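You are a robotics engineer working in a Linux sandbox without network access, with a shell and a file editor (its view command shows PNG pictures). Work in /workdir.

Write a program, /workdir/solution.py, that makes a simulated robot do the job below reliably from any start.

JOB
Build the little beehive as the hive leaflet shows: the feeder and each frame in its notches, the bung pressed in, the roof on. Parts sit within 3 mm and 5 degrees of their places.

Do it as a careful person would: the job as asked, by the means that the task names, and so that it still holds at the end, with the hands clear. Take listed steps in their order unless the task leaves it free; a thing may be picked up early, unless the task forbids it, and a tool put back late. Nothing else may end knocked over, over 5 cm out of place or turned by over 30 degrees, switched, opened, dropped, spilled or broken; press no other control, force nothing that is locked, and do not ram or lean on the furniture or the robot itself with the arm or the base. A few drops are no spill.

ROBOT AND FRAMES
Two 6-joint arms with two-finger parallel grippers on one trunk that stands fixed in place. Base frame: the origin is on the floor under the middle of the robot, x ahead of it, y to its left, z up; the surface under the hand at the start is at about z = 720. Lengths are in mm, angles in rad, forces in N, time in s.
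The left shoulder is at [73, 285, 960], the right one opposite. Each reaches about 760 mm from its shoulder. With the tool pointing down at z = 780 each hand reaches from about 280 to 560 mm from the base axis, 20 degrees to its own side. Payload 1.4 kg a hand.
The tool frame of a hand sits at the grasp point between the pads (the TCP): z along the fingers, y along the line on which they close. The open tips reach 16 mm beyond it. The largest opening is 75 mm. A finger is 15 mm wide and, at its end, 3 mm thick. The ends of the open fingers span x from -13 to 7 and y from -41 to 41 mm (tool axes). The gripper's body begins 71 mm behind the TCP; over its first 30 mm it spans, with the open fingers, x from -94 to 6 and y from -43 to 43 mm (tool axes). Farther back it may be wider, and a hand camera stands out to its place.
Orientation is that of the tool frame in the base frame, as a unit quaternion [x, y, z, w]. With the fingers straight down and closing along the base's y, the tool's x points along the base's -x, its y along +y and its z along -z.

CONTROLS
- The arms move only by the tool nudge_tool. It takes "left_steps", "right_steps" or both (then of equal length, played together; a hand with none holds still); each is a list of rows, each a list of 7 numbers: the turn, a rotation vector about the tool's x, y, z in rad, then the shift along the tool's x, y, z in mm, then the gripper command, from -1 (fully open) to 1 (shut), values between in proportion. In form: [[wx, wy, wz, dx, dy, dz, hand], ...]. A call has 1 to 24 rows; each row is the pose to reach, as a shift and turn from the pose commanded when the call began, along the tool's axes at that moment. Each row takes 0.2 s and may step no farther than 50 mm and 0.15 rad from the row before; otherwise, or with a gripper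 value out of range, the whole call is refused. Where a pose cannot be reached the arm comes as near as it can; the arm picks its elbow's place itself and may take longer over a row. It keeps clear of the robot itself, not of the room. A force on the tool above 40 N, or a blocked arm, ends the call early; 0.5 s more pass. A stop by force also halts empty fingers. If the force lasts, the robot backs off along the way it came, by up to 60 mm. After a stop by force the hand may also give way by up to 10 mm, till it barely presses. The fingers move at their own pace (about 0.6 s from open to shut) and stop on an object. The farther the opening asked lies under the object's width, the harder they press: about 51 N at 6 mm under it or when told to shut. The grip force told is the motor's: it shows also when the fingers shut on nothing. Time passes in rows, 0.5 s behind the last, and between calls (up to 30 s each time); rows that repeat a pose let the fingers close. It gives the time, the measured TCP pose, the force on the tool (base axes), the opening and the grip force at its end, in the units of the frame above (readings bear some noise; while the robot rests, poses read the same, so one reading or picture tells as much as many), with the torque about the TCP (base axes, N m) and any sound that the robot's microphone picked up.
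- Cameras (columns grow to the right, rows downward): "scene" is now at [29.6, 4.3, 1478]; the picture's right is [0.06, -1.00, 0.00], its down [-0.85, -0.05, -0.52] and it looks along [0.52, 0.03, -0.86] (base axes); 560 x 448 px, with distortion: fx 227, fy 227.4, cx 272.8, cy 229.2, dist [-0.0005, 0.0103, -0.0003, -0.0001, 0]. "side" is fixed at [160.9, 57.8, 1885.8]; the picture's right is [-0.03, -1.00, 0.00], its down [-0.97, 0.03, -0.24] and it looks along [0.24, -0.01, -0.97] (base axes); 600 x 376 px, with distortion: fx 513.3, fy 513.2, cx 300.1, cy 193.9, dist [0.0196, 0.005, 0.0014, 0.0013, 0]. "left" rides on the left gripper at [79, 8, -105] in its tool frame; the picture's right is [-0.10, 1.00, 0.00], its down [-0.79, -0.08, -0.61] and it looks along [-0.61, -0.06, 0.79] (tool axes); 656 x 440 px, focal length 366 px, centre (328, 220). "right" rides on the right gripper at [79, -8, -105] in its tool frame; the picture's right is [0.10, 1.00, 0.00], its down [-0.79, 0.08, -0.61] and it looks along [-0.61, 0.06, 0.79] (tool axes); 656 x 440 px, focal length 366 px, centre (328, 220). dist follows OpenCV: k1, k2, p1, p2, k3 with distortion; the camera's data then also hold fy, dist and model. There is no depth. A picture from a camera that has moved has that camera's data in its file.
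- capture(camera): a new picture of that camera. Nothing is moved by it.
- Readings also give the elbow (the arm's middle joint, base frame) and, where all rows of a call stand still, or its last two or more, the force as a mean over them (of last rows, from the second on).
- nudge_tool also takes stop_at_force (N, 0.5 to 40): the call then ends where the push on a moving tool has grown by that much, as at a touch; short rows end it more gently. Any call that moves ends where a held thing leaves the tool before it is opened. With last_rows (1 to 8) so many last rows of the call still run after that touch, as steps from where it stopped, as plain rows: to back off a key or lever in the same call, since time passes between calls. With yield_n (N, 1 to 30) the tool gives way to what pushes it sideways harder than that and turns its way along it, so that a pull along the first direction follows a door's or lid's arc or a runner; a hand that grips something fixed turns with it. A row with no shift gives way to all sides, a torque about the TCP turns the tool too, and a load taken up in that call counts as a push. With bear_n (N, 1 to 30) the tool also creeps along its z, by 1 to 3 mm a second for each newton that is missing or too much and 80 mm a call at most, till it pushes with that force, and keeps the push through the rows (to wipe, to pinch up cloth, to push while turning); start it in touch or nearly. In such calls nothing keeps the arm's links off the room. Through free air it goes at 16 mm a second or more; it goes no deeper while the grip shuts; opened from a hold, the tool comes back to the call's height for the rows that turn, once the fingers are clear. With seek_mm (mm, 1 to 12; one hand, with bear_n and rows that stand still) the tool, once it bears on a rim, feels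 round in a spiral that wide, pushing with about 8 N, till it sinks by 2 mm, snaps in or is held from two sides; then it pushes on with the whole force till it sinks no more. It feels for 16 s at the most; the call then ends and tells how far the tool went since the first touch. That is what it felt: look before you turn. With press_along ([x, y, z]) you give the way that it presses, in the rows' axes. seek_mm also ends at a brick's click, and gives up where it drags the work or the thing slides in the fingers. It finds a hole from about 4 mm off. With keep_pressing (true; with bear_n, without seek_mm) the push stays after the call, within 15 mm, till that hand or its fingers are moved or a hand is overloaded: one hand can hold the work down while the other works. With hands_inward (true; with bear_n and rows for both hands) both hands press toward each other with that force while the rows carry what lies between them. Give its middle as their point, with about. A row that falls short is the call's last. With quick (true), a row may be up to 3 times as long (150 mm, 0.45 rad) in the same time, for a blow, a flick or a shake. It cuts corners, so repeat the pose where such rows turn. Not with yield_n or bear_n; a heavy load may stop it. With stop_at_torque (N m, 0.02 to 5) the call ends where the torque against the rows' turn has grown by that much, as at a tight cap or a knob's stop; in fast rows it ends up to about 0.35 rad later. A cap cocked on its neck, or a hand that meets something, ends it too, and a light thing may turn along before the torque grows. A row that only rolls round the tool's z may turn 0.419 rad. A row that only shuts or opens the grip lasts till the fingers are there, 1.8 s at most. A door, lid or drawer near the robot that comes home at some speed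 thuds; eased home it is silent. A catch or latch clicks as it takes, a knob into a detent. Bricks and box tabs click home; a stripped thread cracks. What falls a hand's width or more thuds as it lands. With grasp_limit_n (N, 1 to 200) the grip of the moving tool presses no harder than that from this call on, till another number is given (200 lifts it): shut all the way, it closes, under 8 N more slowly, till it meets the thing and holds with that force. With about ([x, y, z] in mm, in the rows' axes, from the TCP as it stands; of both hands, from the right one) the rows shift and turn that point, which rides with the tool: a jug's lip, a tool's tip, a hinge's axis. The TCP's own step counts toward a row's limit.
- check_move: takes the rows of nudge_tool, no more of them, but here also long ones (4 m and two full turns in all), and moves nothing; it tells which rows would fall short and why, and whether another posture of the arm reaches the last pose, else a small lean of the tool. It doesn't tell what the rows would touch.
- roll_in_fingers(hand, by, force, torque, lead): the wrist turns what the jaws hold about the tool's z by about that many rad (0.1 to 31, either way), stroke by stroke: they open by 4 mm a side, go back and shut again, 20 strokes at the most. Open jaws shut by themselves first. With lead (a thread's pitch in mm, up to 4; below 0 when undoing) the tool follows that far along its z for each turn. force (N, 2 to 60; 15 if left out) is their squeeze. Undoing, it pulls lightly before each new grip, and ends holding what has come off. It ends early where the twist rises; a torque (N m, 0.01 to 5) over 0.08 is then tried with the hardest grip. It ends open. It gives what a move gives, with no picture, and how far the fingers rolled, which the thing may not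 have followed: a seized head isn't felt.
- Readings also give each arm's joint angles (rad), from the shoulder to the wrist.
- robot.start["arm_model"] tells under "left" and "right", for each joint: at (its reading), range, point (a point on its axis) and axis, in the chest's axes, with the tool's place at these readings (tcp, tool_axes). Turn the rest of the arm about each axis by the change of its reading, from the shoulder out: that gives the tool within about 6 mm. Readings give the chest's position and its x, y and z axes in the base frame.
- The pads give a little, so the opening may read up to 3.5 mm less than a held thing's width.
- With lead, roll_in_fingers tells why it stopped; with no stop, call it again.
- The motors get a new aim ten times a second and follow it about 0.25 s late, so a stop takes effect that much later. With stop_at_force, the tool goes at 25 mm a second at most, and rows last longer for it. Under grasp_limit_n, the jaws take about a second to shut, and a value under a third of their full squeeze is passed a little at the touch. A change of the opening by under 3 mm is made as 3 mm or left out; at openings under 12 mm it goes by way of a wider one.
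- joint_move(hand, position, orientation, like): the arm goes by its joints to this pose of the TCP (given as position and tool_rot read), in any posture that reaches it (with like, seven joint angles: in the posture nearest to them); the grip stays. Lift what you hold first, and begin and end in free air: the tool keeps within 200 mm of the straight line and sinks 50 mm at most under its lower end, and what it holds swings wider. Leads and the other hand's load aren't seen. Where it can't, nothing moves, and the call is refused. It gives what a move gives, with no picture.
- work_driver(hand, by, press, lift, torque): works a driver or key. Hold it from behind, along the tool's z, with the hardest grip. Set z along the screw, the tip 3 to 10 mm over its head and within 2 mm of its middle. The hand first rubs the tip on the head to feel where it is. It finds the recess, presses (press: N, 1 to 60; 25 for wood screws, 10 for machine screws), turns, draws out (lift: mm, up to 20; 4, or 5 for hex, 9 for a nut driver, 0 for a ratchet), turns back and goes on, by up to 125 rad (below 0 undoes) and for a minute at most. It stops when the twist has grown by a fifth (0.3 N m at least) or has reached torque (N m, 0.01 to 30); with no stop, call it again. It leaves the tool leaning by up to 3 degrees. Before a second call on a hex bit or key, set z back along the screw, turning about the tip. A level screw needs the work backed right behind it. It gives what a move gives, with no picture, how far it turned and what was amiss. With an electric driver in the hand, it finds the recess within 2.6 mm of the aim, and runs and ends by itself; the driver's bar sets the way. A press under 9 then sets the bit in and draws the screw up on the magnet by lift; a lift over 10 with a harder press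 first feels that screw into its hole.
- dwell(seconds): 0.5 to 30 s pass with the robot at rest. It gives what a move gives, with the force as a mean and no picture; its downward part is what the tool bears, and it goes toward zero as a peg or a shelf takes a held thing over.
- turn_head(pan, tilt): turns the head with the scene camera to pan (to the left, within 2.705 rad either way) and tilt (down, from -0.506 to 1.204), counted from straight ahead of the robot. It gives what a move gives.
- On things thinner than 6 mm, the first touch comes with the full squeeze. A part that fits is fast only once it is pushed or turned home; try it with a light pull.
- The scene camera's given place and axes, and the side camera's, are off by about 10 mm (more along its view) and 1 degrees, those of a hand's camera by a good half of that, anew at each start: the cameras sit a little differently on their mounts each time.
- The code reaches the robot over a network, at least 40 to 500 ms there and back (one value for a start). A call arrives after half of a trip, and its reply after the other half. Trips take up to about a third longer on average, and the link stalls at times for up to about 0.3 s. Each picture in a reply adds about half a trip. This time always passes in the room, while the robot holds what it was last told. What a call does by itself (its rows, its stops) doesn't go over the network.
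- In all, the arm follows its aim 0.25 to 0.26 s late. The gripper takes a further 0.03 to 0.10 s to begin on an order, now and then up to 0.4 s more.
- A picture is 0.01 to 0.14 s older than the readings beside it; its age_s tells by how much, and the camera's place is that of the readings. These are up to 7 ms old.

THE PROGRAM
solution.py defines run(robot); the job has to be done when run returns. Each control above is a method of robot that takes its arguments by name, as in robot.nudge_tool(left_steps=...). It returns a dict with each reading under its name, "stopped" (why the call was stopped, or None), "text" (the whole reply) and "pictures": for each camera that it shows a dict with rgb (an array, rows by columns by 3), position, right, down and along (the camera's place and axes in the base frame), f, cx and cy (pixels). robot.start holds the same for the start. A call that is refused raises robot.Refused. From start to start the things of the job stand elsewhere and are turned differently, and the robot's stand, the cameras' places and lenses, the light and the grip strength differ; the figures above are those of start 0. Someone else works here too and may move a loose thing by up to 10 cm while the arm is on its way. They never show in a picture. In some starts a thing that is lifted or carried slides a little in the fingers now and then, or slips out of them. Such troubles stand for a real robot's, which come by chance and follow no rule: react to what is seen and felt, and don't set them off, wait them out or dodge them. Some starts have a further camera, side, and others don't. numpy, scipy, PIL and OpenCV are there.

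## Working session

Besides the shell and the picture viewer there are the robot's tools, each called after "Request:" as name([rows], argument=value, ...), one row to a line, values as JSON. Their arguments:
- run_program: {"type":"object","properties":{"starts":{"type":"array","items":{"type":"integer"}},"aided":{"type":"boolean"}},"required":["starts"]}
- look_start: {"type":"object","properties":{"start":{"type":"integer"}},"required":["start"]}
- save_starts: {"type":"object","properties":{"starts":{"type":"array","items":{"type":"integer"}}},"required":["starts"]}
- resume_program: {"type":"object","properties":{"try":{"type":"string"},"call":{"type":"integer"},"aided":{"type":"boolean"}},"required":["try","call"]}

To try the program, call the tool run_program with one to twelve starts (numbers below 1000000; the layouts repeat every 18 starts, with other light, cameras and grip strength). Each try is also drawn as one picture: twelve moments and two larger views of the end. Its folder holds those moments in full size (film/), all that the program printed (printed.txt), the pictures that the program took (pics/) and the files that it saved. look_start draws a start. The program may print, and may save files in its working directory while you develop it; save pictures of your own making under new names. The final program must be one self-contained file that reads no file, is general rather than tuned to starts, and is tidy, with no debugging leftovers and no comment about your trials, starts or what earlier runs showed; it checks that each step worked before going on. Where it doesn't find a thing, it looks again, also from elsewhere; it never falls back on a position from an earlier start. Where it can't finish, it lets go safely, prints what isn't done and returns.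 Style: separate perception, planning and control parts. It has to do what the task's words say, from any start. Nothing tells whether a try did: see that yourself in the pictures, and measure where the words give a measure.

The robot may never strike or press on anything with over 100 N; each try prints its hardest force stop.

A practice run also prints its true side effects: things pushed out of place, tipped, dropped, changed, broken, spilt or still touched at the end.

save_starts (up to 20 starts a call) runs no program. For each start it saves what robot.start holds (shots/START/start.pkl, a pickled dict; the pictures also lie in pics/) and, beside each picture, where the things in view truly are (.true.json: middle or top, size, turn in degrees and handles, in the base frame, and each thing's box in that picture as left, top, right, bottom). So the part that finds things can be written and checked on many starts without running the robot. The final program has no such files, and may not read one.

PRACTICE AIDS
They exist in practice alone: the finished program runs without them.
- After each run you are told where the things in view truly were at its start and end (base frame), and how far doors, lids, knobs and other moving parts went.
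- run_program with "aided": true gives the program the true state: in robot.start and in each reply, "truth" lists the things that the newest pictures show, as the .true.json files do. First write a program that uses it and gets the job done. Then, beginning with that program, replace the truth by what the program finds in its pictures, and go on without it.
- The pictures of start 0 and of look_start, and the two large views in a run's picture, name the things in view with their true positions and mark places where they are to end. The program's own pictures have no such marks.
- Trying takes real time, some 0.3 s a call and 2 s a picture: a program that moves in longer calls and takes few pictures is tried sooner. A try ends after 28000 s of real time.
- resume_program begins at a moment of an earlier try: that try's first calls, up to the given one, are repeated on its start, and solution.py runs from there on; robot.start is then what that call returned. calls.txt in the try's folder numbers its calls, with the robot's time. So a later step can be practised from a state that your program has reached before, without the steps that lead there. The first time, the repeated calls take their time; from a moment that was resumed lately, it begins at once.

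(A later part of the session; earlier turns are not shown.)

```bash
cd /workdir; cat src/g_space.py src/h_moves.py
```

```text
# ======================================================================================
# Planning I: free space and routes through it
# ======================================================================================

# The robot's plate, mast and shoulders, with the room that it keeps round them.
TRUNK = Body([block((-100, 168), (-428, 428), (0, 880)), block((-100, 75), (-75, 75), (0, 1600)),
              *[block((-10, 122), span(238, 362, s), (0, 985)) for s in BOTH]], 0)
TABLE_TOP = Body([block((0, 2000), (-2000, 2000), (0, TABLE))], 0)
# In the axes of the hive's floor: the leaflet behind it and the shelf to its right, and where the table ends.
SURROUNDINGS = Body([*[block((168 + 0.25 * z, 380), (-215, 215), (z, z + 55)) for z in range(0, 275, 55)],
                     block((-700, 700), (-1200, -652), (-700, 1200))], 0)
BEYOND_THE_TABLE = Body([block((-900, -242), (-900, 900), (-99, 99)), block((-900, 900), (-900, -602), (-99, 99))], 0)
# Room that the arms keep out of till they have seen what is there.
UNSEEN = Body([block((150, 2000), (-2000, 2000), (0, 850)), block((560, 2000), (-280, 280), (0, 1000)),
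               block((-500, 2000), (-2000, -640), (0, 2000))], 0)
TRAVEL_GAPS = (18.0, 10.0, 4.0)


def arm_bodies(world, hand, posture=None):
    links = world.links(hand) if posture is None else link_poses(world.value[hand, "base"], posture)
    return [(gripper_body(round(world.width[hand])), links[-1])] + [(body, links[k]) for k, body in LINK_BODIES]


def scenery(world, without=()):
    """Bodies and their poses: what stands round the hive, and all parts but those named."""
    bodies = [(part_of(name).body, world.pose(name)) for name in world.holder if name not in without]
    return bodies + ([(SURROUNDINGS, world.pose("floor"))] if "floor" in world.holder else [])


def obstacles(world, without=()):
    room = [TRUNK, TABLE_TOP] + ([] if world.surveyed else [UNSEEN])
    return [(body, pose()) for body in room] + scenery(world, without)


def distances(points, bodies, limit):
    """Distance of points (any shape) from the nearest body, no more than limit."""
    flat = points.reshape(-1, 3)
    out = np.broadcast_to(limit, points.shape[:-1]).astype(float).ravel()
    low, high = flat.min(0) - out.max(), flat.max(0) + out.max()
    for body, T in bodies:
        middle, half = apply(T, body.middle), np.abs(T[:3, :3]) @ (body.high - body.middle)
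        if (middle + half > low).all() and (middle - half < high).all():
            out = body.distance(apply(inverse(T), flat), out)
    return out.reshape(points.shape[:-1])


class Space:
    """Where one arm may be, among the given bodies and with the given load (a part and its pose in the tool)."""

    def __init__(self, world, hand, bodies, load=None):
        self.hand, self.bodies, self.load = hand, bodies, load
        self.base, self.bias = world.value[hand, "base"], world.bias(hand, world.reading[hand])

    @classmethod
    def now(cls, world, hand):
        name = world.held(hand)
        bodies = obstacles(world, world.pile(name) if name else ()) + arm_bodies(world, OTHER[hand])
        return cls(world, hand, bodies, name and (part_of(name), world.value[name]))

    def solve(self, tools):
        """Postures for tool poses, and how far (rad) they stay from the joints' limits."""
        q = joint_angles(self.base, tools)
        return q, np.where(q[..., 2] > 0.3, joint_margin(q - self.bias), -1.0)

    def tool(self, q):
        return link_poses(self.base, q)[..., -1, :, :]

    def clearance(self, q, width, limit=30.0):
        """For each of several postures, the least gap that the arm and its load leave."""
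        balls = arm_balls(round(width))
        links = link_poses(self.base, q)
        points = np.concatenate([apply(links[:, k], balls[balls[:, 0] == k, 1:4]) for k in (1, 2, 3, 6)], 1)
        radii = balls[:, 4] + 2.0 * (balls[:, 4] > 0)
        gaps = (distances(points, self.bodies, radii + limit) - radii).min(1)
        if self.load:
            part, grip = self.load
            poses, arm = links[:, -1] @ grip, balls[:, 0] < 6
            own = distances(apply(inverse(poses), points[:, arm]), [(part.body, pose())], radii[arm] + limit) - radii[arm]
            gaps = np.min([gaps, own.min(1), distances(apply(poses, part.skin), self.bodies, limit).min(1)], 0)
        return gaps

    def sweep(self, a, b, step=12.0):
        """Postures from a to b, about `step` mm apart."""
        return np.linspace(a, b, 2 + int(travel(a, b) / step))

    def waypoints(self, ends):
        """Postures that a route between two ends may lead through."""
        tools = self.tool(ends)
        ways = [shift(z=up) @ T @ shift(z=-back) for T in tools for up, back in
                ((25, 0), (60, 0), (120, 0), (200, 0), (0, 30), (0, 80), (70, 70), (160, 90))]
        ways += [shift(x, y, 0) @ T for T in tools for x, y in ((-60, 0), (0, 50), (0, -50))]
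        between, margin = self.solve(np.array(ways))
        high = [(heading, lean, 1.75, 1.1, 0, 0) for heading in (-0.9, -0.4, 0, 0.4, 0.9) for lean in (-0.5, 0.05)]
        middles = [ends.mean(0) + [0, -lift, 0, 0, 0, 0] for lift in (0.2, 0.45, 0.7)]
        middles += [end + [0, -lift, 0, 0, 0, 0] for end in ends for lift in (0.3, 0.6)]
        return np.vstack([between[margin > 0.03], high, middles])

    def connect(self, ends, waypoints, width, least_gap):
        """The shortest way through some waypoints that keeps a gap; near its ends it may run closer to things."""
        end_gaps = self.clearance(ends, width)

        def free(postures):
            away = travel(postures[:, None], ends)
            needed = np.minimum(least_gap, (end_gaps - 1.5 + 0.12 * np.maximum(away - 25, 0)).min(1))
            return self.clearance(postures, width) >= needed

        nodes = np.vstack([ends, waypoints[(joint_margin(waypoints - self.bias) > 0.03) & free(waypoints)]])
        lengths = travel(nodes[:, None], nodes) + 40
        tried = np.zeros(lengths.shape, bool)
        for _ in range(150):
            before = dijkstra(lengths, indices=0, return_predecessors=True)[1]
            if before[1] < 0:
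                break
            path = [1]
            while path[0]:
                path.insert(0, before[path[0]])
            for a, b in zip(path, path[1:]):
                if not tried[a, b] and not free(self.sweep(nodes[a], nodes[b], min(16.0, 1.5 * least_gap))).all():
                    lengths[a, b] = lengths[b, a] = np.inf
                    break
                tried[a, b] = tried[b, a] = True
            else:
                return nodes[path]
        return None

    def route(self, start, goal, width):
        """Postures to pass through from start to goal, or None. Narrower ways are tried only where no wide one is."""
        ends = np.array([start, goal])
        waypoints = self.waypoints(ends)
        scattered = np.repeat(ends, 40, 0) + np.random.default_rng(0).normal(size=(80, 6)) * 0.15
        for least_gap, more in itertools.product(TRAVEL_GAPS, (scattered[:0], scattered)):
            route = self.connect(ends, np.vstack([waypoints, more]), width, least_gap)
            if route is not None:
                return route
        return None


def travel(a, b):
    """About how far (mm) the hand moves between two postures."""
    return np.linalg.norm((a - b) * [450, 450, 350, 220, 190, 110], axis=-1)


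def parking(world, hand, others=()):
    """A posture that keeps an arm out of the way, also of these postures of the other arm."""
    postures = np.array([(SIDE[hand] * heading, lean, elbow, wrist, 0, 0) for heading in (0, 0.5, 1.0)
                         for lean, elbow, wrist in ((-0.5, 1.75, 1.3), (-0.3, 1.15, 1.4))])
    bodies = obstacles(world, world.holder) + [body for q in others for body in arm_bodies(world, OTHER[hand], q)]
    return postures[Space(world, hand, bodies).clearance(postures, OPEN_WIDTH, 70.0).argmax()]
# ======================================================================================
# Planning II: which hand takes a part how, and where it changes its grip on the way
# ======================================================================================

APPROACH, POKE_HEIGHT = 55.0, 35.0
YAWS = [turn("z", yaw) for yaw in range(0, 360, 30)]


def offset_of(name, A, B):
    """How far the corners of a part lie apart in two poses, at most."""
    part = part_of(name)
    corners = apply(A, part.body.corners)
    return min(np.linalg.norm(corners - apply(B @ T, part.body.corners), axis=1).max() for T in part.alike)


def misfit(world, name):
    """How far a part's middle lies beside its place, how far its corners lie above it, and how far it is turned."""
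    seat, part = SEATS[name], part_of(name)
    T = inverse(world.pose(seat.base) @ seat.place) @ world.pose(name)
    T = min((T @ alike for alike in part.alike), key=lambda T: abs(yaw_of(T)))
    return (np.linalg.norm((apply(T, part.body.middle) - part.body.middle)[:2]),
            (apply(T, part.body.corners) - part.body.corners)[:, 2].max(), abs(yaw_of(T)))


def is_seated(world, name, slack=0.0):
    return (misfit(world, name) < SEATS[name].limits + slack).all()


def free_height(part, T, bodies):
    """How far a part must rise from T to be clear of the things round it."""
    heights = np.arange(20.0, 140.0, 5.0)
    gaps = distances(apply(T, part.skin) + heights[:, None, None] * UP, bodies, 12.0).min(1)
    return heights[np.argmax(gaps >= min(gaps.max(), 12.0) - 0.5)]


def handover_poses(part):
    """Poses of a part in free air, where both hands can reach it."""
    faces = [turn("x", a) for a in (0, 90, 180, 270)] + [turn("y", a) for a in (90, 270)]
    return [shift(400, 0, 1030) @ turn("z", yaw) @ turn("x", tilt) @ face @ pose(-part.body.middle)
            for yaw in range(0, 360, 30) for tilt in (0, 30, -30) for face in faces]


def free_places(world, name, rests):
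    """Poses in which a part, lying in one of the given ways, has room on the table or on the left board."""
    part, bodies, floor = part_of(name), obstacles(world, world.pile(name)), world.pose("floor")
    spots = [shift(x, y, BOARD - TABLE) for x in (-130, -70, 0) for y in (320, 390)]
    if part.body.radius < 100:
        spots += [shift(x, y) for x in (-170, -110, 0) for y in (-500, -430, -170, -80, 80, 170)]
    poses = [floor @ spot @ yaw @ rest for spot in spots for yaw in YAWS for rest in rests]
    return [T for T in poses if distances(apply(shift(z=16) @ T, part.skin), bodies, 15.0).min() > 14]


def resting_poses(world, name):
    """Where a part can be set down upright, to be taken anew."""
    if name == "crown":
        return [world.pose("box") @ shift(z=BOX_HEIGHT) @ yaw for yaw in YAWS]
    return [] if name == "slide" else free_places(world, name, part_of(name).rests[:1])


@functools.lru_cache(maxsize=None)
def pair_cost(giving, taking):
    """Cost of one hand joining the other on a part; infinite where they would touch."""
    balls = arm_balls(round(taking.opening))
    balls = balls[balls[:, 0] == 6]
    bodies = [gripper_body(round(giving.opening)), gripper_body(round(giving.width))]
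    bodies += [body for link, body in LINK_BODIES if link == 6]
    poses = [inverse(giving.T @ shift(z=-a)) @ taking.T @ shift(z=-b) for a, b in ((0, 0), (0, 20), (0, 50), (20, 0), (50, 0))]
    gaps = distances(apply(np.array(poses), balls[:, 1:4]), [(body, pose()) for body in bodies], balls[:, 4] + 20)
    least = (gaps - balls[:, 4]).min()
    return np.inf if least < 6 else (20 - least) / 14


class Stop:
    """A pose of a part on its way, where a hand takes it or lets it go, and the pose near it that is clear of all."""

    def __init__(self, T, clear=None, in_air=False):
        self.T, self.clear, self.in_air = T, T if in_air else clear, in_air


Leg = collections.namedtuple("Leg", "hand grasp start end")


class Itinerary:
    """Finds the cheapest way to bring a part to one of several goals; the first grasp may come askew.

    Costs are first reckoned from reach alone. Clearance is only checked for the way that looks
    best, over and over, until that way proves free."""

    def __init__(self, world, name, goals, askew=0, shunned=(), caution=1.0):
        self.world, self.name, self.part, self.askew = world, name, part_of(name), askew
        self.holder = world.holder[name] if world.holder[name] in SIDE else None
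        self.grasps = list(self.part.grasps)
        self.least_margin, self.least_gap = (0.0, 0.0) if self.holder else (0.06 * caution, 1.2 * caution)
        if self.holder:
            width = world.width[self.holder]
            near = min(self.grasps, key=lambda g: abs(g.width - width) + gap(g.T, inverse(world.value[name]))[0])
            self.grasps.append(Grasp(inverse(world.value[name]), near.width, near.opening, 0.0))
        self.bodies = obstacles(world, world.pile(name))
        self.stops, self.costs, self.checked = [], {hand: [] for hand in SIDE}, set()
        self.add([Stop(world.pose(name) @ turn("z", askew)), *goals])
        self.goals = np.arange(1, len(self.stops))
        self.pairs = np.zeros((len(self.grasps),) * 2)
        for hand, failed in shunned:
            apart = np.array([gap(failed.T, grasp.T) for grasp in self.grasps])
            self.costs[hand] += 1.5 * np.exp(-((apart / 20) ** 2).sum(1))

    def add(self, stops):
        tools = np.array([stop.T for stop in stops])[:, None] @ np.array([grasp.T for grasp in self.grasps])
        for hand in SIDE:
            space = Space(self.world, hand, ())
            q, margin = space.solve(tools)
            margin = np.minimum(margin, space.solve(tools @ shift(z=-APPROACH))[1])
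            cost = 4 * np.maximum(0.3 - margin, 0) + 0.1 * q[..., 4] ** 2 + 0.03 * q[..., 5] ** 2
            cost = np.where(margin > self.least_margin, cost + 0.5 * np.array([g.cost for g in self.grasps]), np.inf)
            self.costs[hand] = np.vstack([*self.costs[hand], *cost])
        self.stops += stops

    def check(self, s, hand, g):
        """Works out the true cost of a grasp at a stop, and of the next cheapest ones there too."""
        stop, costs = self.stops[s], self.costs[hand][s]
        if stop.clear is None:
            stop.clear = shift(z=free_height(self.part, stop.T, self.bodies)) @ stop.T
        askew = 0 if s else self.askew
        around = Space(self.world, hand, self.bodies)
        itself = Space(self.world, hand, [(self.part.body, stop.T @ turn("z", -askew))] * (self.name != "bung"))
        for k in [g, *[k for k in np.argsort(costs) if (s, hand, k) not in self.checked and k != g][:5]]:
            self.checked.add((s, hand, k))
            if np.isfinite(costs[k]):
                grasp = self.grasps[k].turned(askew)
                T = stop.T @ grasp.T
                coming = itself.solve(np.array([T @ shift(z=-d) for d in (0, 10, 22, 36, APPROACH)]))[0]
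                rising, margin = around.solve(np.array([blend(stop.T, stop.clear, t) for t in (0.3, 0.6, 1)]) @ grasp.T)
                own = itself.clearance(coming, grasp.opening, 4.0).min() if k < len(self.part.grasps) else 4.0
                other = min(around.clearance(coming, grasp.opening, 7.0).min(), around.clearance(rising, grasp.width, 7.0).min())
                free = min(own, other) > self.least_gap and margin.min() > self.least_margin
                costs[k] += 0.2 * (4 - own) + 0.04 * (7 - other) ** 2 + 2 * max(0.2 - margin.min(), 0) if free else np.inf

    def arms_meet(self, s, giver, g, taker, k):
        stop, width = self.stops[s], self.grasps[k].opening
        space = Space(self.world, giver, ())
        links = link_poses(space.base, space.solve(stop.T @ self.grasps[g].T)[0])
        space = Space(self.world, taker, [(body, links[link]) for link, body in LINK_BODIES])
        tools = np.array([stop.T @ self.grasps[k].T @ shift(z=-d) for d in (0, APPROACH)])
        return space.clearance(space.solve(tools)[0], width).min() < 12

    def cheapest(self, changes):
        """The best way with so many changes of grip, as legs: (hand, grasp, stop it is brought to)."""
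        in_air = np.array([stop.in_air for stop in self.stops])
        usable = np.arange(len(self.stops)) > self.goals[-1]
        ways = {hand: [(self.costs[hand][s, g], [(hand, g, s)])
                       for g, s in enumerate(self.goals[self.costs[hand][self.goals].argmin(0)])] for hand in SIDE}
        for _ in range(changes):
            longer = {hand: [(np.inf, [])] * len(self.grasps) for hand in SIDE}
            for giver, taker in itertools.product(SIDE, SIDE):
                taking = self.costs[taker] + [cost for cost, _ in ways[taker]]
                stops = np.flatnonzero(usable & (~in_air | (giver != taker)) & np.isfinite(taking.min(1) + self.costs[giver].min(1)))
                grips = np.flatnonzero(np.isfinite(taking[stops]).any(0))
                if len(stops):
                    total = (self.costs[giver][stops, :, None] + taking[np.ix_(stops, grips)][:, None]
                             + np.where(in_air[stops, None, None], self.pairs[:, grips], 0.5))
                    for g, options in enumerate(total.transpose(1, 0, 2)):
                        s, k = np.unravel_index(options.argmin(), options.shape)
                        if options[s, k] < longer[giver][g][0]:
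                            longer[giver][g] = (options[s, k], [(giver, g, stops[s])] + ways[taker][grips[k]][1])
            ways = longer
        if self.holder:
            return ways[self.holder][-1]
        return min(((cost + self.costs[hand][0, g], legs) for hand in SIDE for g, (cost, legs) in enumerate(ways[hand])),
                   key=lambda way: way[0])

    def proves_free(self, legs):
        starts = [None if self.holder else 0] + [s for _, _, s in legs]
        for (giver, g, s), (taker, k, _) in zip(legs, legs[1:]):
            if self.stops[s].in_air and ("pairs", g) not in self.checked:
                self.checked.add(("pairs", g))
                self.pairs[g] = [pair_cost(self.grasps[g], other) for other in self.grasps]
                return False
        unchecked = [(s, hand, g) for (hand, g, end), start in zip(legs, starts) for s in (start, end)
                     if s is not None and (s, hand, g) not in self.checked]
        for entry in unchecked:
            if entry not in self.checked:
                self.check(*entry)
        for (giver, g, s), (taker, k, _) in zip(legs, legs[1:]):
            if not unchecked and self.stops[s].in_air and self.arms_meet(s, giver, g, taker, k):
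                self.costs[taker][s, k] = np.inf
                return False
        return not unchecked

    def plan(self, most_changes=2):
        for changes in range(most_changes + 1):
            if changes == 1:
                self.add([Stop(T) for T in resting_poses(self.world, self.name)]
                         + [Stop(T, in_air=True) for T in handover_poses(self.part)])
            for _ in range(400):
                cost, legs = self.cheapest(changes)
                if not np.isfinite(cost):
                    break
                if self.proves_free(legs):
                    self.cost = cost
                    return [Leg(hand, self.grasps[g].turned(0 if k else self.askew), self.stops[start], self.stops[s])
                            for k, ((hand, g, s), start) in enumerate(zip(legs, [0] + [s for _, _, s in legs]))]
        return None


def plan_legs(world, name, shunned=()):
    """The legs of a part's way to its seat; None where there is no way."""
    seat = SEATS[name]
    place = world.pose(seat.base) @ seat.place
    goals = [Stop(place @ T, place @ seat.hover @ T) for T in part_of(name).alike]
    turnable = name == "crown" and world.holder[name] not in SIDE
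    for caution, askew in itertools.product((1.0, 0.4), (0, 15, -15, 30, -30, 42, -42) if turnable else (0,)):
        legs = Itinerary(world, name, goals, askew, shunned, caution).plan()
        if legs:
            return legs
    return None


def plan_put_away(world, name):
    """The leg by which a held part is laid down on a free place: as it can rest, or else as it is held."""
    held = pose(rotation=world.pose(name)[:3, :3])
    for rests in (part_of(name).rests, [shift(z=-apply(held, part_of(name).body.corners)[:, 2].min()) @ held]):
        goals = [Stop(T) for T in free_places(world, name, rests)]
        legs = goals and Itinerary(world, name, goals).plan(0)
        if legs:
            return legs[0]
    return None


# Poses of shut fingers whose tips touch the origin from above.
POKES = np.array([grasp.T for yaw in range(0, 180, 15)
                  for grasp in pinches((0, 0, 0), turn("z", yaw)[:3, 1], -UP, 0, range(0, 51, 10))])


class Poke(collections.namedtuple("Poke", "hand spot lean shifts")):
    """Shut fingers that lean so are set on a spot of a part, and drawn through these shifts."""

    def tool(self, part_pose):
        return pose((part_pose @ self.spot)[:3, 3]) @ self.lean


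def top_of(world, name):
    """The point of a part's top that lies over its middle; None for a hollow part."""
    body, T = part_of(name).body, world.pose(name)
    line = apply(T, body.middle) + np.arange(body.radius, -body.radius, -0.2)[:, None] * UP
    inside = np.min([solid.depth(apply(inverse(T), line)) for solid in body.solids], 0) < 0
    return line[inside.argmax()] if inside.any() else None


def plan_poke(world, name, point, shifts=np.zeros((1, 3))):
    """The hand and the pose in which shut fingers press on a point of a part with the least strain, and stay
    free while they draw it through these shifts; None if there is none."""
    spaces, options = {hand: Space(world, hand, obstacles(world, world.pile(name))) for hand in SIDE}, []
    way = np.array([pose(point + offset) for offset in (*shifts, *(shifts[[0, -1]] + POKE_HEIGHT * UP))])
    for hand, poke in itertools.product(SIDE, POKES):
        q, margin = spaces[hand].solve(way @ poke)
        if margin.min() > 0.04:
            lag = np.abs(sag(q[0], 1.0))
            options.append((lag.max() + 0.4 * lag[3:].sum() + 0.2 * max(0.3 - margin.min(), 0), hand, poke, q))
    for _, hand, poke, q in sorted(options, key=lambda option: option[0]):
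        if spaces[hand].clearance(q, 0, 5.0).min() > 3:
            return Poke(hand, inverse(world.pose(name)) @ pose(point), poke, shifts)
    return None


def is_graspable(world, name, T):
    """Whether a part that lies at T has a grasp that is well in reach and clear of the things round it."""
    bodies, grasps = obstacles(world, world.pile(name)), part_of(name).grasps
    for hand, opening in itertools.product(SIDE, {grasp.opening for grasp in grasps}):
        space = Space(world, hand, bodies)
        q, margin = space.solve(np.array([T @ grasp.T for grasp in grasps if grasp.opening == opening]))
        if (margin > 0.25).any() and space.clearance(q[margin > 0.25], opening, 8.0).max() > 2:
            return True
    return False


def drag_hold(world, name, ways):
    """Where the fingertips take hold of a part to draw it, which of these directions it can then go in, and how far
    they move before it follows. They pull on a handle from behind; on a bare top they would slide downhill."""
    part, T = part_of(name), world.pose(name)
    if len(part.hooks):
        hook = max(apply(T, part.hooks), key=lambda point: point[0])
        pull = (apply(T, part.body.middle) - hook) * [1, 1, 0]
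        return hook, ways @ unit(pull) > 0.85, 0.4 * pull
    normal = T[:3, np.abs(T[2, :3]).argmax()]
    return top_of(world, name), ways @ normal * normal[2] < 0.1, np.zeros(3)


def plan_drag(world, name, step=12.0):
    """The poke by which a low part that no grasp reaches is drawn into the open; None if there is none."""
    part, T = part_of(name), world.pose(name)
    skin, size = apply(T, part.skin), part.body.high - part.body.low
    if top_of(world, name) is None or size[np.abs(T[2, :3]).argmax()] > size.min():
        return None
    shifts = np.array([(x, y, 0) for x in step * np.arange(-15, 16) for y in step * np.arange(-15, 16)])
    moves, start = shifts - shifts[:, None], len(shifts) // 2
    point, possible, slack = drag_hold(world, name, unit(moves))
    bodies = [(TRUNK, pose()), (BEYOND_THE_TABLE, world.pose("floor"))] + scenery(world, world.pile(name))
    gaps = distances(skin + 4 * UP + shifts[:, None], bodies, 15.0).min(1)
    lengths = np.linalg.norm(moves, axis=2)
    lengths *= (lengths < 1.5 * step) * possible * (gaps > min(gaps[start], 3) - 1) * (1 + (15 - gaps) / 5)
    costs, before = dijkstra(lengths, indices=start, return_predecessors=True)
    for goal in np.argsort(costs)[1:np.isfinite(costs).sum()]:
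        worth_trying = np.abs(shifts[goal]).max() < 4 * step or not (shifts[goal] / step % 2).any()
        if worth_trying and is_graspable(world, name, pose(shifts[goal]) @ T):
            path = [goal]
            while path[0] != start:
                path.insert(0, before[path[0]])
            poke = plan_poke(world, name, point, np.vstack([shifts[start], shifts[path[1:]] + slack]))
            if poke:
                return poke
    return None
```

```bash
cd /workdir; cat src/i_views.py src/j_arms.py src/k_eyes.py
```

```text
# ======================================================================================
# Planning III: where to look from
# ======================================================================================

FIELD, FIELD_CELL = np.array([0.84, 0.54]), 0.04


@functools.lru_cache(maxsize=None)
def free_field(hand):
    """Map of the directions in which a hand's camera sees past its open fingers."""
    slopes = np.dstack(np.meshgrid(*[np.arange(-half, half, FIELD_CELL) for half in FIELD], indexing="ij"))
    rays = np.dstack([slopes + FIELD_CELL / 2, np.ones(slopes.shape[:2])])
    mount = CAMERA_MOUNT[hand]
    hidden = gripper_body(round(OPEN_WIDTH)).hides(apply(mount, 400 * rays.reshape(-1, 3)), mount[:3, 3], grow=3.0)
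    return np.pad(~hidden.reshape(slopes.shape[:2]), 1)


def in_field(hand, cameras, points):
    """Which points lie in the free part of the picture, for one camera pose or many."""
    seen, field = apply(inverse(cameras), points), free_field(hand)
    cells = np.clip((seen[..., :2] / np.maximum(seen[..., 2:], 1) + FIELD) / FIELD_CELL + 1, 0, np.subtract(field.shape, 1))
    return field[cells[..., 0].astype(int), cells[..., 1].astype(int)]


def unblocked(world, hand, eye, points, subjects=()):
    """Which points neither the other arm nor any thing but the subjects hides from the eye."""
    hidden = np.zeros(len(points), bool)
    for body, T in scenery(world, subjects) + arm_bodies(world, OTHER[hand]):
        hidden |= body.hides(apply(inverse(T), points), apply(inverse(T), eye), start=2.5)
    return ~hidden


class Wish:
    """What a picture is to show: points with weights, seen from about so far and along about this direction,
    though not along the earlier ones. The subjects are the parts that the points lie on; the arm is to avoid
    some bodies beside those that are there now."""

    def __init__(self, points, distance, direction, subjects=(), earlier=(), weights=None, avoid=()):
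        self.points, self.distance, self.direction = points, distance, unit(np.array(direction, float))
        self.subjects, self.earlier, self.avoid = subjects, earlier, list(avoid)
        self.weights = np.full(len(points), 1 / len(points)) if weights is None else weights / weights.sum()
        self.middle = self.weights @ points

    @classmethod
    def of(cls, world, name, distance, direction, earlier=()):
        skin = part_of(name).skin
        return cls(apply(world.pose(name), skin[::1 + len(skin) // 60]), distance, direction, [name], earlier)


def viewpoint(world, hand, wish):
    """The posture whose picture suits the wish best; None if there is none."""
    space, mount = Space.now(world, hand), world.value[hand, "mount"]
    arms = Space(world, hand, arm_bodies(world, OTHER[hand]) + wish.avoid)
    angles = np.array(list(itertools.product(range(-135, 136, 15), range(20, -71, -10), (0, -25, 25, -50, 50))))
    turns = np.tile(np.eye(4), (len(angles), 1, 1))
    turns[:, :3, :3] = Rotation.from_euler("ZYX", angles, degrees=True).as_matrix()
    aims = list(itertools.product((1.0, 1.25, 1.55), (-0.3, -0.12)))
    tools = np.concatenate([pose(wish.middle) @ turns @ DOWN @ pose(-apply(mount, unit([0, slope, 1]) * wish.distance * k))
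                            for k, slope in aims])
    farther = np.repeat([k for k, _ in aims], len(turns))
    q, margin = space.solve(tools)
    cameras, farther, q, margin = (a[margin > 0.08] for a in (tools @ mount, farther, q, margin))
    rays = unit(wish.middle - cameras[:, :3, 3])
    framed = in_field(hand, cameras, wish.points)
    cost = (4 * (1 - rays @ wish.direction) + 1.5 * (farther - 1) + 2 * np.maximum(0.3 - margin, 0)
            + 0.15 * q[:, 4] ** 2 + 0.1 * q[:, 5] ** 2 + 0.0003 * travel(q, world.posture(hand))
            + 5 * (~framed @ wish.weights))
    for other in wish.earlier:
        cost += 1.5 * np.exp((rays @ other - 1) / 0.06)
    order, best = np.argsort(cost)[:1200], (np.inf, None)
    for batch in np.array_split(order, 1 + len(order) // 40):
        if not len(batch) or cost[batch[0]] > best[0] - 0.3:
            break
        free = (space.clearance(q[batch], world.width[hand]) > 26) & (arms.clearance(q[batch], OPEN_WIDTH, 55.0) > 50)
        for k in batch[free][:4]:
            hidden = framed[k] & ~unblocked(world, hand, cameras[k, :3, 3], wish.points, wish.subjects)
            best = min(best, (cost[k] + 4 * (hidden @ wish.weights), q[k]), key=lambda option: option[0])
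    return best[1]
# ======================================================================================
# Control I: moving the arms and the fingers
# ======================================================================================

MOST_ROWS = 24
MOST_LEAD = 0.07  # rad by which a joint is urged on against a drag
EMPTY = 4.0  # fingers that shut to less than this hold nothing


class Mishap(Exception):
    """Something did not go as planned; the step is taken up anew from what is then seen."""


class Astray(Mishap):
    """The hive is not where it was believed to be."""


class Adrift(Mishap):
    """It is not known how a held part lies in the fingers."""


def grip_command(width):
    return float(np.clip(1 - 2 * width / OPEN_WIDTH, -1, 1))


class Arms:
    """Sends the arms to true poses. The commands lead the soft joints by what load and friction take away."""

    def __init__(self, robot, world):
        self.robot, self.world = robot, world
        self.grip, self.snapped = {hand: -1.0 for hand in SIDE}, False
        self._take(robot.start)
        self.aim = {hand: self._aim_at(hand, world.reading[hand]) for hand in SIDE}

    def _take(self, reply):
        self.reply = reply
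        self.snapped |= any(sound in reply["text"].partition("heard:")[2] for sound in ("snap", "click"))
        for hand in SIDE:
            told = pose(reply[f"{hand}_position"], Rotation.from_quat(reply[f"{hand}_tool_rot"]).as_matrix())
            self.world.told[hand] = told
            self.world.read(hand, told)
            self.world.width[hand] = float(reply[f"{hand}_width"])

    def _aim_at(self, hand, reading):
        """The pose to command so that the joints come to read so."""
        return link_poses(shoulder(hand), within_limits(reading - sag(reading, *self.world.load[hand])))[-1]

    def _nudge(self, hand, aims):
        """One call through these aims; gives why it stopped early, or None."""
        twists = [to_twist(inverse(self.aim[hand]) @ aim) for aim in aims]
        rows = [[*map(float, v[3:]), *map(float, v[:3]), self.grip[hand]] for v in twists]
        try:
            self._take(self.robot.nudge_tool(**{f"{hand}_steps": rows}))
        except self.robot.Refused as refusal:
            raise Mishap(f"a move of the {hand} arm was refused: {refusal}")
        self.aim[hand] = aims[-1]
        return self.reply["stopped"]

    def _play(self, hand, aims, step):
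        """Passes through finely spaced aims, `step` mm a row."""
        while len(aims):
            rows, last, k = [], self.aim[hand], 0
            while k < len(aims) and len(rows) < MOST_ROWS:
                ahead = [max(mm / step, degrees / min(7.5, 0.22 * step)) for mm, degrees in
                         (gap(last, aim) for aim in aims[k:k + 40])]
                if ahead[0] > 1:
                    last = blend(last, aims[k], 0.95 / ahead[0])
                else:
                    k += next((n for n, size in enumerate(ahead) if size > 1), len(ahead))
                    last = aims[k - 1]
                rows.append(last)
            aims = aims[k:]
            stopped = self._nudge(hand, rows)
            if stopped:
                return stopped
        return None

    def _follow(self, hand, postures, step, touching=False):
        """Passes through true postures. In free air, where the arm comes to rest also corrects its next commands."""
        readings = [self.world.reading[hand]] + [self.world.reading_for(hand, q) for q in postures]
        drag = np.clip(readings[-1] - readings[-3:][0], -FRICTION, FRICTION)
        stopped = self._play(hand, [self._aim_at(hand, reading + drag) for reading in readings[1:]], step)
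        if stopped:
            self.world.bear(hand, max(self.world.load[hand][0], 0.0))
        if stopped or not touching:
            felt = self._aim_at(hand, self.world.reading[hand] + drag)
            self.aim[hand] = blend(self.aim[hand], felt, 0.5 if gap(self.aim[hand], felt)[0] < 5 else 1.0)
        if stopped:
            raise Mishap(f"the {hand} arm was {stopped}")

    def go(self, hand, posture, opening=None):
        """Goes to a posture by a free route; the fingers may change their opening on the way."""
        space = Space.now(self.world, hand)
        route = space.route(self.world.posture(hand), posture, max(self.world.width[hand], opening or 0))
        if route is None or space.clearance(posture[None], opening or self.world.width[hand])[0] < -3:
            raise Mishap(f"no free route for the {hand} arm")
        for number, (a, b) in enumerate(zip(route, route[1:]), 2):
            if opening and number == len(route):
                self.grip[hand] = grip_command(opening)
            self._follow(hand, space.sweep(a, b, 8.0)[1:], 30.0 if space.load else 42.0)
            if gap(self.world.pose(hand), space.tool(b))[0] > 25:
                raise Mishap(f"the {hand} arm fell short on its route")

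    def line(self, hand, tool, step=20.0, touching=False, weight=None):
        """Goes straight to a tool pose. With a weight (kg), the hand first takes so much of its part's weight;
        less than none presses the part down."""
        start = self.world.pose(hand)
        if weight is not None:
            self.world.bear(hand, weight)
        shares = np.linspace(0, 1, 2 + int(max(gap(start, tool)) / 5))[weight is None:]
        postures = joint_angles(self.world.value[hand, "base"], np.array([blend(start, tool, share) for share in shares]))
        self._follow(hand, postures, step, touching)

    def glide(self, hand, shifts):
        """Draws the fingertips slowly through these shifts, and lets them sink with what they stand on.
        Each command leads by as much as the drag has kept the joints behind so far."""
        world, lead = self.world, 0.0
        base, start = world.value[hand, "base"], world.pose(hand)
        for offset in (*shifts[1:], shifts[-1], shifts[-1]):
            tool = pose(offset) @ start
            self._follow(hand, joint_angles(base, tool)[None] + lead, 8.0, touching=True)
            sunk = min(apply(world.pose(hand), FINGERTIP)[2] - apply(tool, FINGERTIP)[2], 0)
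            lead = np.clip(lead + joint_angles(base, shift(z=sunk) @ tool) - world.posture(hand), -MOST_LEAD, MOST_LEAD)

    def bear(self, hand, weight):
        self.line(hand, self.world.pose(hand), step=12.0, touching=True, weight=weight)

    def push(self, hand, weight):
        """Presses down with so much weight (kg) for a moment, unless the robot ends the push before."""
        world, posture, load = self.world, self.world.posture(hand), self.world.load[hand]

        def aim(share):
            world.bear(hand, -share * weight)
            return self._aim_at(hand, world.reading_for(hand, posture))

        mm, degrees = gap(self.aim[hand], aim(1.0))
        rising = [aim(share) for share in np.linspace(0, 1, 2 + int(max(mm / 40, degrees / 7)))[1:]]
        world.load[hand] = load
        if self._nudge(hand, [*rising, rising[-1], *rising[::-1], self.aim[hand]]):
            self.aim[hand] = world.told[hand]

    def stray(self, hand, tool, back, points):
        """How far points that ride with the tool lie from their places at a tool pose: across `back`, and along it."""
        error = apply(self.world.pose(hand), points) - apply(tool, points)
        along = error @ back
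        return np.linalg.norm(error - np.outer(along, back), axis=1).max(), along.mean()

    def line_up(self, hand, tool, back, points, tolerance, tries=4):
        """Goes to a tool pose in free air, over and over till the points lie in line with their places."""
        for _ in range(tries):
            across, along = self.stray(hand, tool, back, points)
            if across < tolerance and abs(along) < 2.5:
                break
            self.line(hand, tool)
            if gap(self.world.pose(hand), tool)[0] > 12:
                raise Mishap(f"something holds the {hand} hand back")

    def is_close(self, hand):
        """Whether an arm is so close to something that it may touch it."""
        return Space.now(self.world, hand).clearance(self.world.posture(hand)[None], self.world.width[hand])[0] < 8

    def park(self, hand, others=()):
        posture = parking(self.world, hand, others)
        if travel(self.world.posture(hand), posture) > 40:
            self.go(hand, posture)

    def make_way(self, hand, tools):
        """Parks an arm if it is in the way of these poses of the other hand."""
        space = Space(self.world, OTHER[hand], arm_bodies(self.world, hand))
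        others = space.solve(tools)[0]
        if space.clearance(others, OPEN_WIDTH, 60.0).min() < 55:
            self.park(hand, others)

    def fingers(self, hand, width):
        """Sets the opening; 0 shuts the fingers on what lies between them."""
        self.grip[hand] = grip_command(width)
        self._nudge(hand, [self.aim[hand]] * 3)
        for _ in range(3):
            before = self.world.width[hand]
            if abs(before - width) < 2.0 or width == 0 and self.reply[f"{hand}_grasp_force"] > 25:
                break
            self._nudge(hand, [self.aim[hand]])
            if abs(self.world.width[hand] - before) < 0.4:
                break
# ======================================================================================
# Perception IV: pictures from the hand cameras, and what they tell of known parts
# ======================================================================================

FAIR_FIT, GOOD_FIT, SURE_FIT = 0.55, 0.7, 0.78
LANDMARKS = ("floor", "box", "roof", "stock", "rack")


def arm_doubt(hand):
    """The doubt that what was learnt of an arm is wrong."""
    return [((hand, key), 0.3 * ARM_ERRORS[key]) for key in ("offset", "base")]


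class Eyes:
    def __init__(self, robot, world):
        self.robot, self.world = robot, world
        self.told_shifts = {hand: [] for hand in SIDE}

    def shoot(self, hand):
        """Takes a picture. Its camera's told place gives a steadier reading of the arm than the last move did."""
        picture = Picture(self.robot.capture(camera=hand)["pictures"][hand])
        tool, shifts = picture.told_pose @ inverse(CAMERA_MOUNT[hand]), self.told_shifts[hand]
        shifts.append(to_twist(inverse(tool) @ self.world.told[hand]))
        self.world.read(hand, tool @ from_twist(np.median(shifts, 0)))
        picture.lens = self.world.value[hand, "lens"].copy()
        return picture

    def see_fingers(self, hand, picture):
        """Learns how the camera sits on its hand."""
        match = fit_body(picture, finger_outline(round(self.world.width[hand], 1)), *self.world.in_camera(hand, hand))
        if match.score > 0.65:
            self.world.take_match(hand, hand, match, picture.lens)

    def see(self, hand, picture, name, need=FAIR_FIT, doubts=()):
        """Fits a part where it is believed to be; tells if it is there, or None where too little of it shows.

        While it fits poorly, ever greater doubts are tried; one that brings a clearly better fit is kept."""
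        world, body = self.world, part_of(name).body
        screens = View(world, hand, picture).screens(name)
        best, needed = fit_body(picture, body, *world.in_camera(hand, name), screens), ()
        if best.count < 20:
            return None
        for doubt in doubts:
            if best.score < SURE_FIT:
                match = fit_body(picture, body, *world.in_camera(hand, name, doubt), screens)
                if match.count > 0.6 * best.count and match.score - 6 / match.count > max(best.score, need) + 0.04:
                    best, needed = match, doubt
        if best.score > need:
            for key, covariance in needed:
                world.doubt(key, covariance)
            world.take_match(hand, name, best, picture.lens)
        return bool(best.score > need)

    def see_held(self, hand, picture, name):
        """Fits a held part, which may have slid between the pads or swung about them."""
        grip = inverse(self.world.value[name])
        little, *more = ([(name, doubt_about(grip, (mm, 0.2 * mm, mm), (0.15 * degrees, degrees, 0.15 * degrees)))]
                         for mm, degrees in ((1, 1.5), (4, 6), (10, 20)))
        self.world.doubt(*little[0])
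        if self.world.holder[name] != hand:
            more.insert(1, more[0] + arm_doubt(hand))
        return self.see(hand, picture, name, 0.5, more)

    def is_turned_round(self, hand, picture, name):
        """Whether a held part clearly shows in a pose that only looks like the one believed; it is then believed so."""
        world, part = self.world, part_of(name)
        view, doubt, turns = View(world, hand, picture), doubt_about(part.body.middle, 3, 2), [pose(), *part.lookalikes]
        weights = [Sighting(name, world.pose(name) @ T, doubt).add(view).weight for T in turns]
        turned = max(weights) > weights[0] + 22
        if turned:
            world.put(name, turns[np.argmax(weights)], doubt, on=name, holder=world.holder[name])
        return turned

    def see_base(self, hand, picture, name):
        """Fits a part of the hive; the crown lies loose on the box, and the floor on the table."""
        loose = name if name == "crown" else "floor"
        self.world.doubt(loose, spread((0.3, 0.3, 0), (0, 0, 0.1)))
        return self.see(hand, picture, name, FAIR_FIT, [[(loose, spread((4, 4, 0), (0, 0, 1.5)))] + arm_doubt(hand)])

    def see_landmark(self, hand, picture, but=()):
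        """Pins the camera's pose down by the large resting part that shows best."""
        view, world = View(self.world, hand, picture), self.world
        sizes = {name: len(Outline(picture, part_of(name).body, view.back @ world.pose(name), view.screens(name)))
                 for name in LANDMARKS if name in world.holder and name not in but and world.holder[name] not in SIDE}
        for name in sorted(sizes, key=sizes.get, reverse=True)[:2]:
            if sizes[name] > 80 and self.see(hand, picture, name, 0.62, [arm_doubt(hand)] * (sizes[name] > 200)):
                break

    def spot(self, hand, picture, name, zone, need, without=()):
        """Finds a large, level part in one picture, however little is known of the camera's pose."""
        world, known = self.world, name in self.world.holder
        rest = shift(z=world.pose(name)[2, 3] if known else TABLE if name == "floor" else BOARD)
        rests = [shift(z=error) @ rest for error in (15, 0, -15, -30, -45)]
        sightings = search([View(world, hand, picture, without)], name, rests, *zone)
        sightings = [s for s in sightings if not known or gap(s.T, world.pose(name))[1] < 45]
        if not sightings or sightings[0].rating < need:
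            return False
        best = sightings[0]
        if not picture.inside(picture.project(apply(best.match.T, part_of(name).body.corners))).mean() > 0.8:
            return False
        if not known:
            level = shift(*best.T[:2, 3]) @ turn("z", yaw_of(best.T)) @ rest
            world.put(name, level, spread((60, 60, 0.3), (0.1, 0.1, 10)))
        elif without:
            world.doubt(world.root(name), spread((60, 60, 0), (0, 0, 15)))
        world.take_match(hand, name, best.match, picture.lens)
        return True
```

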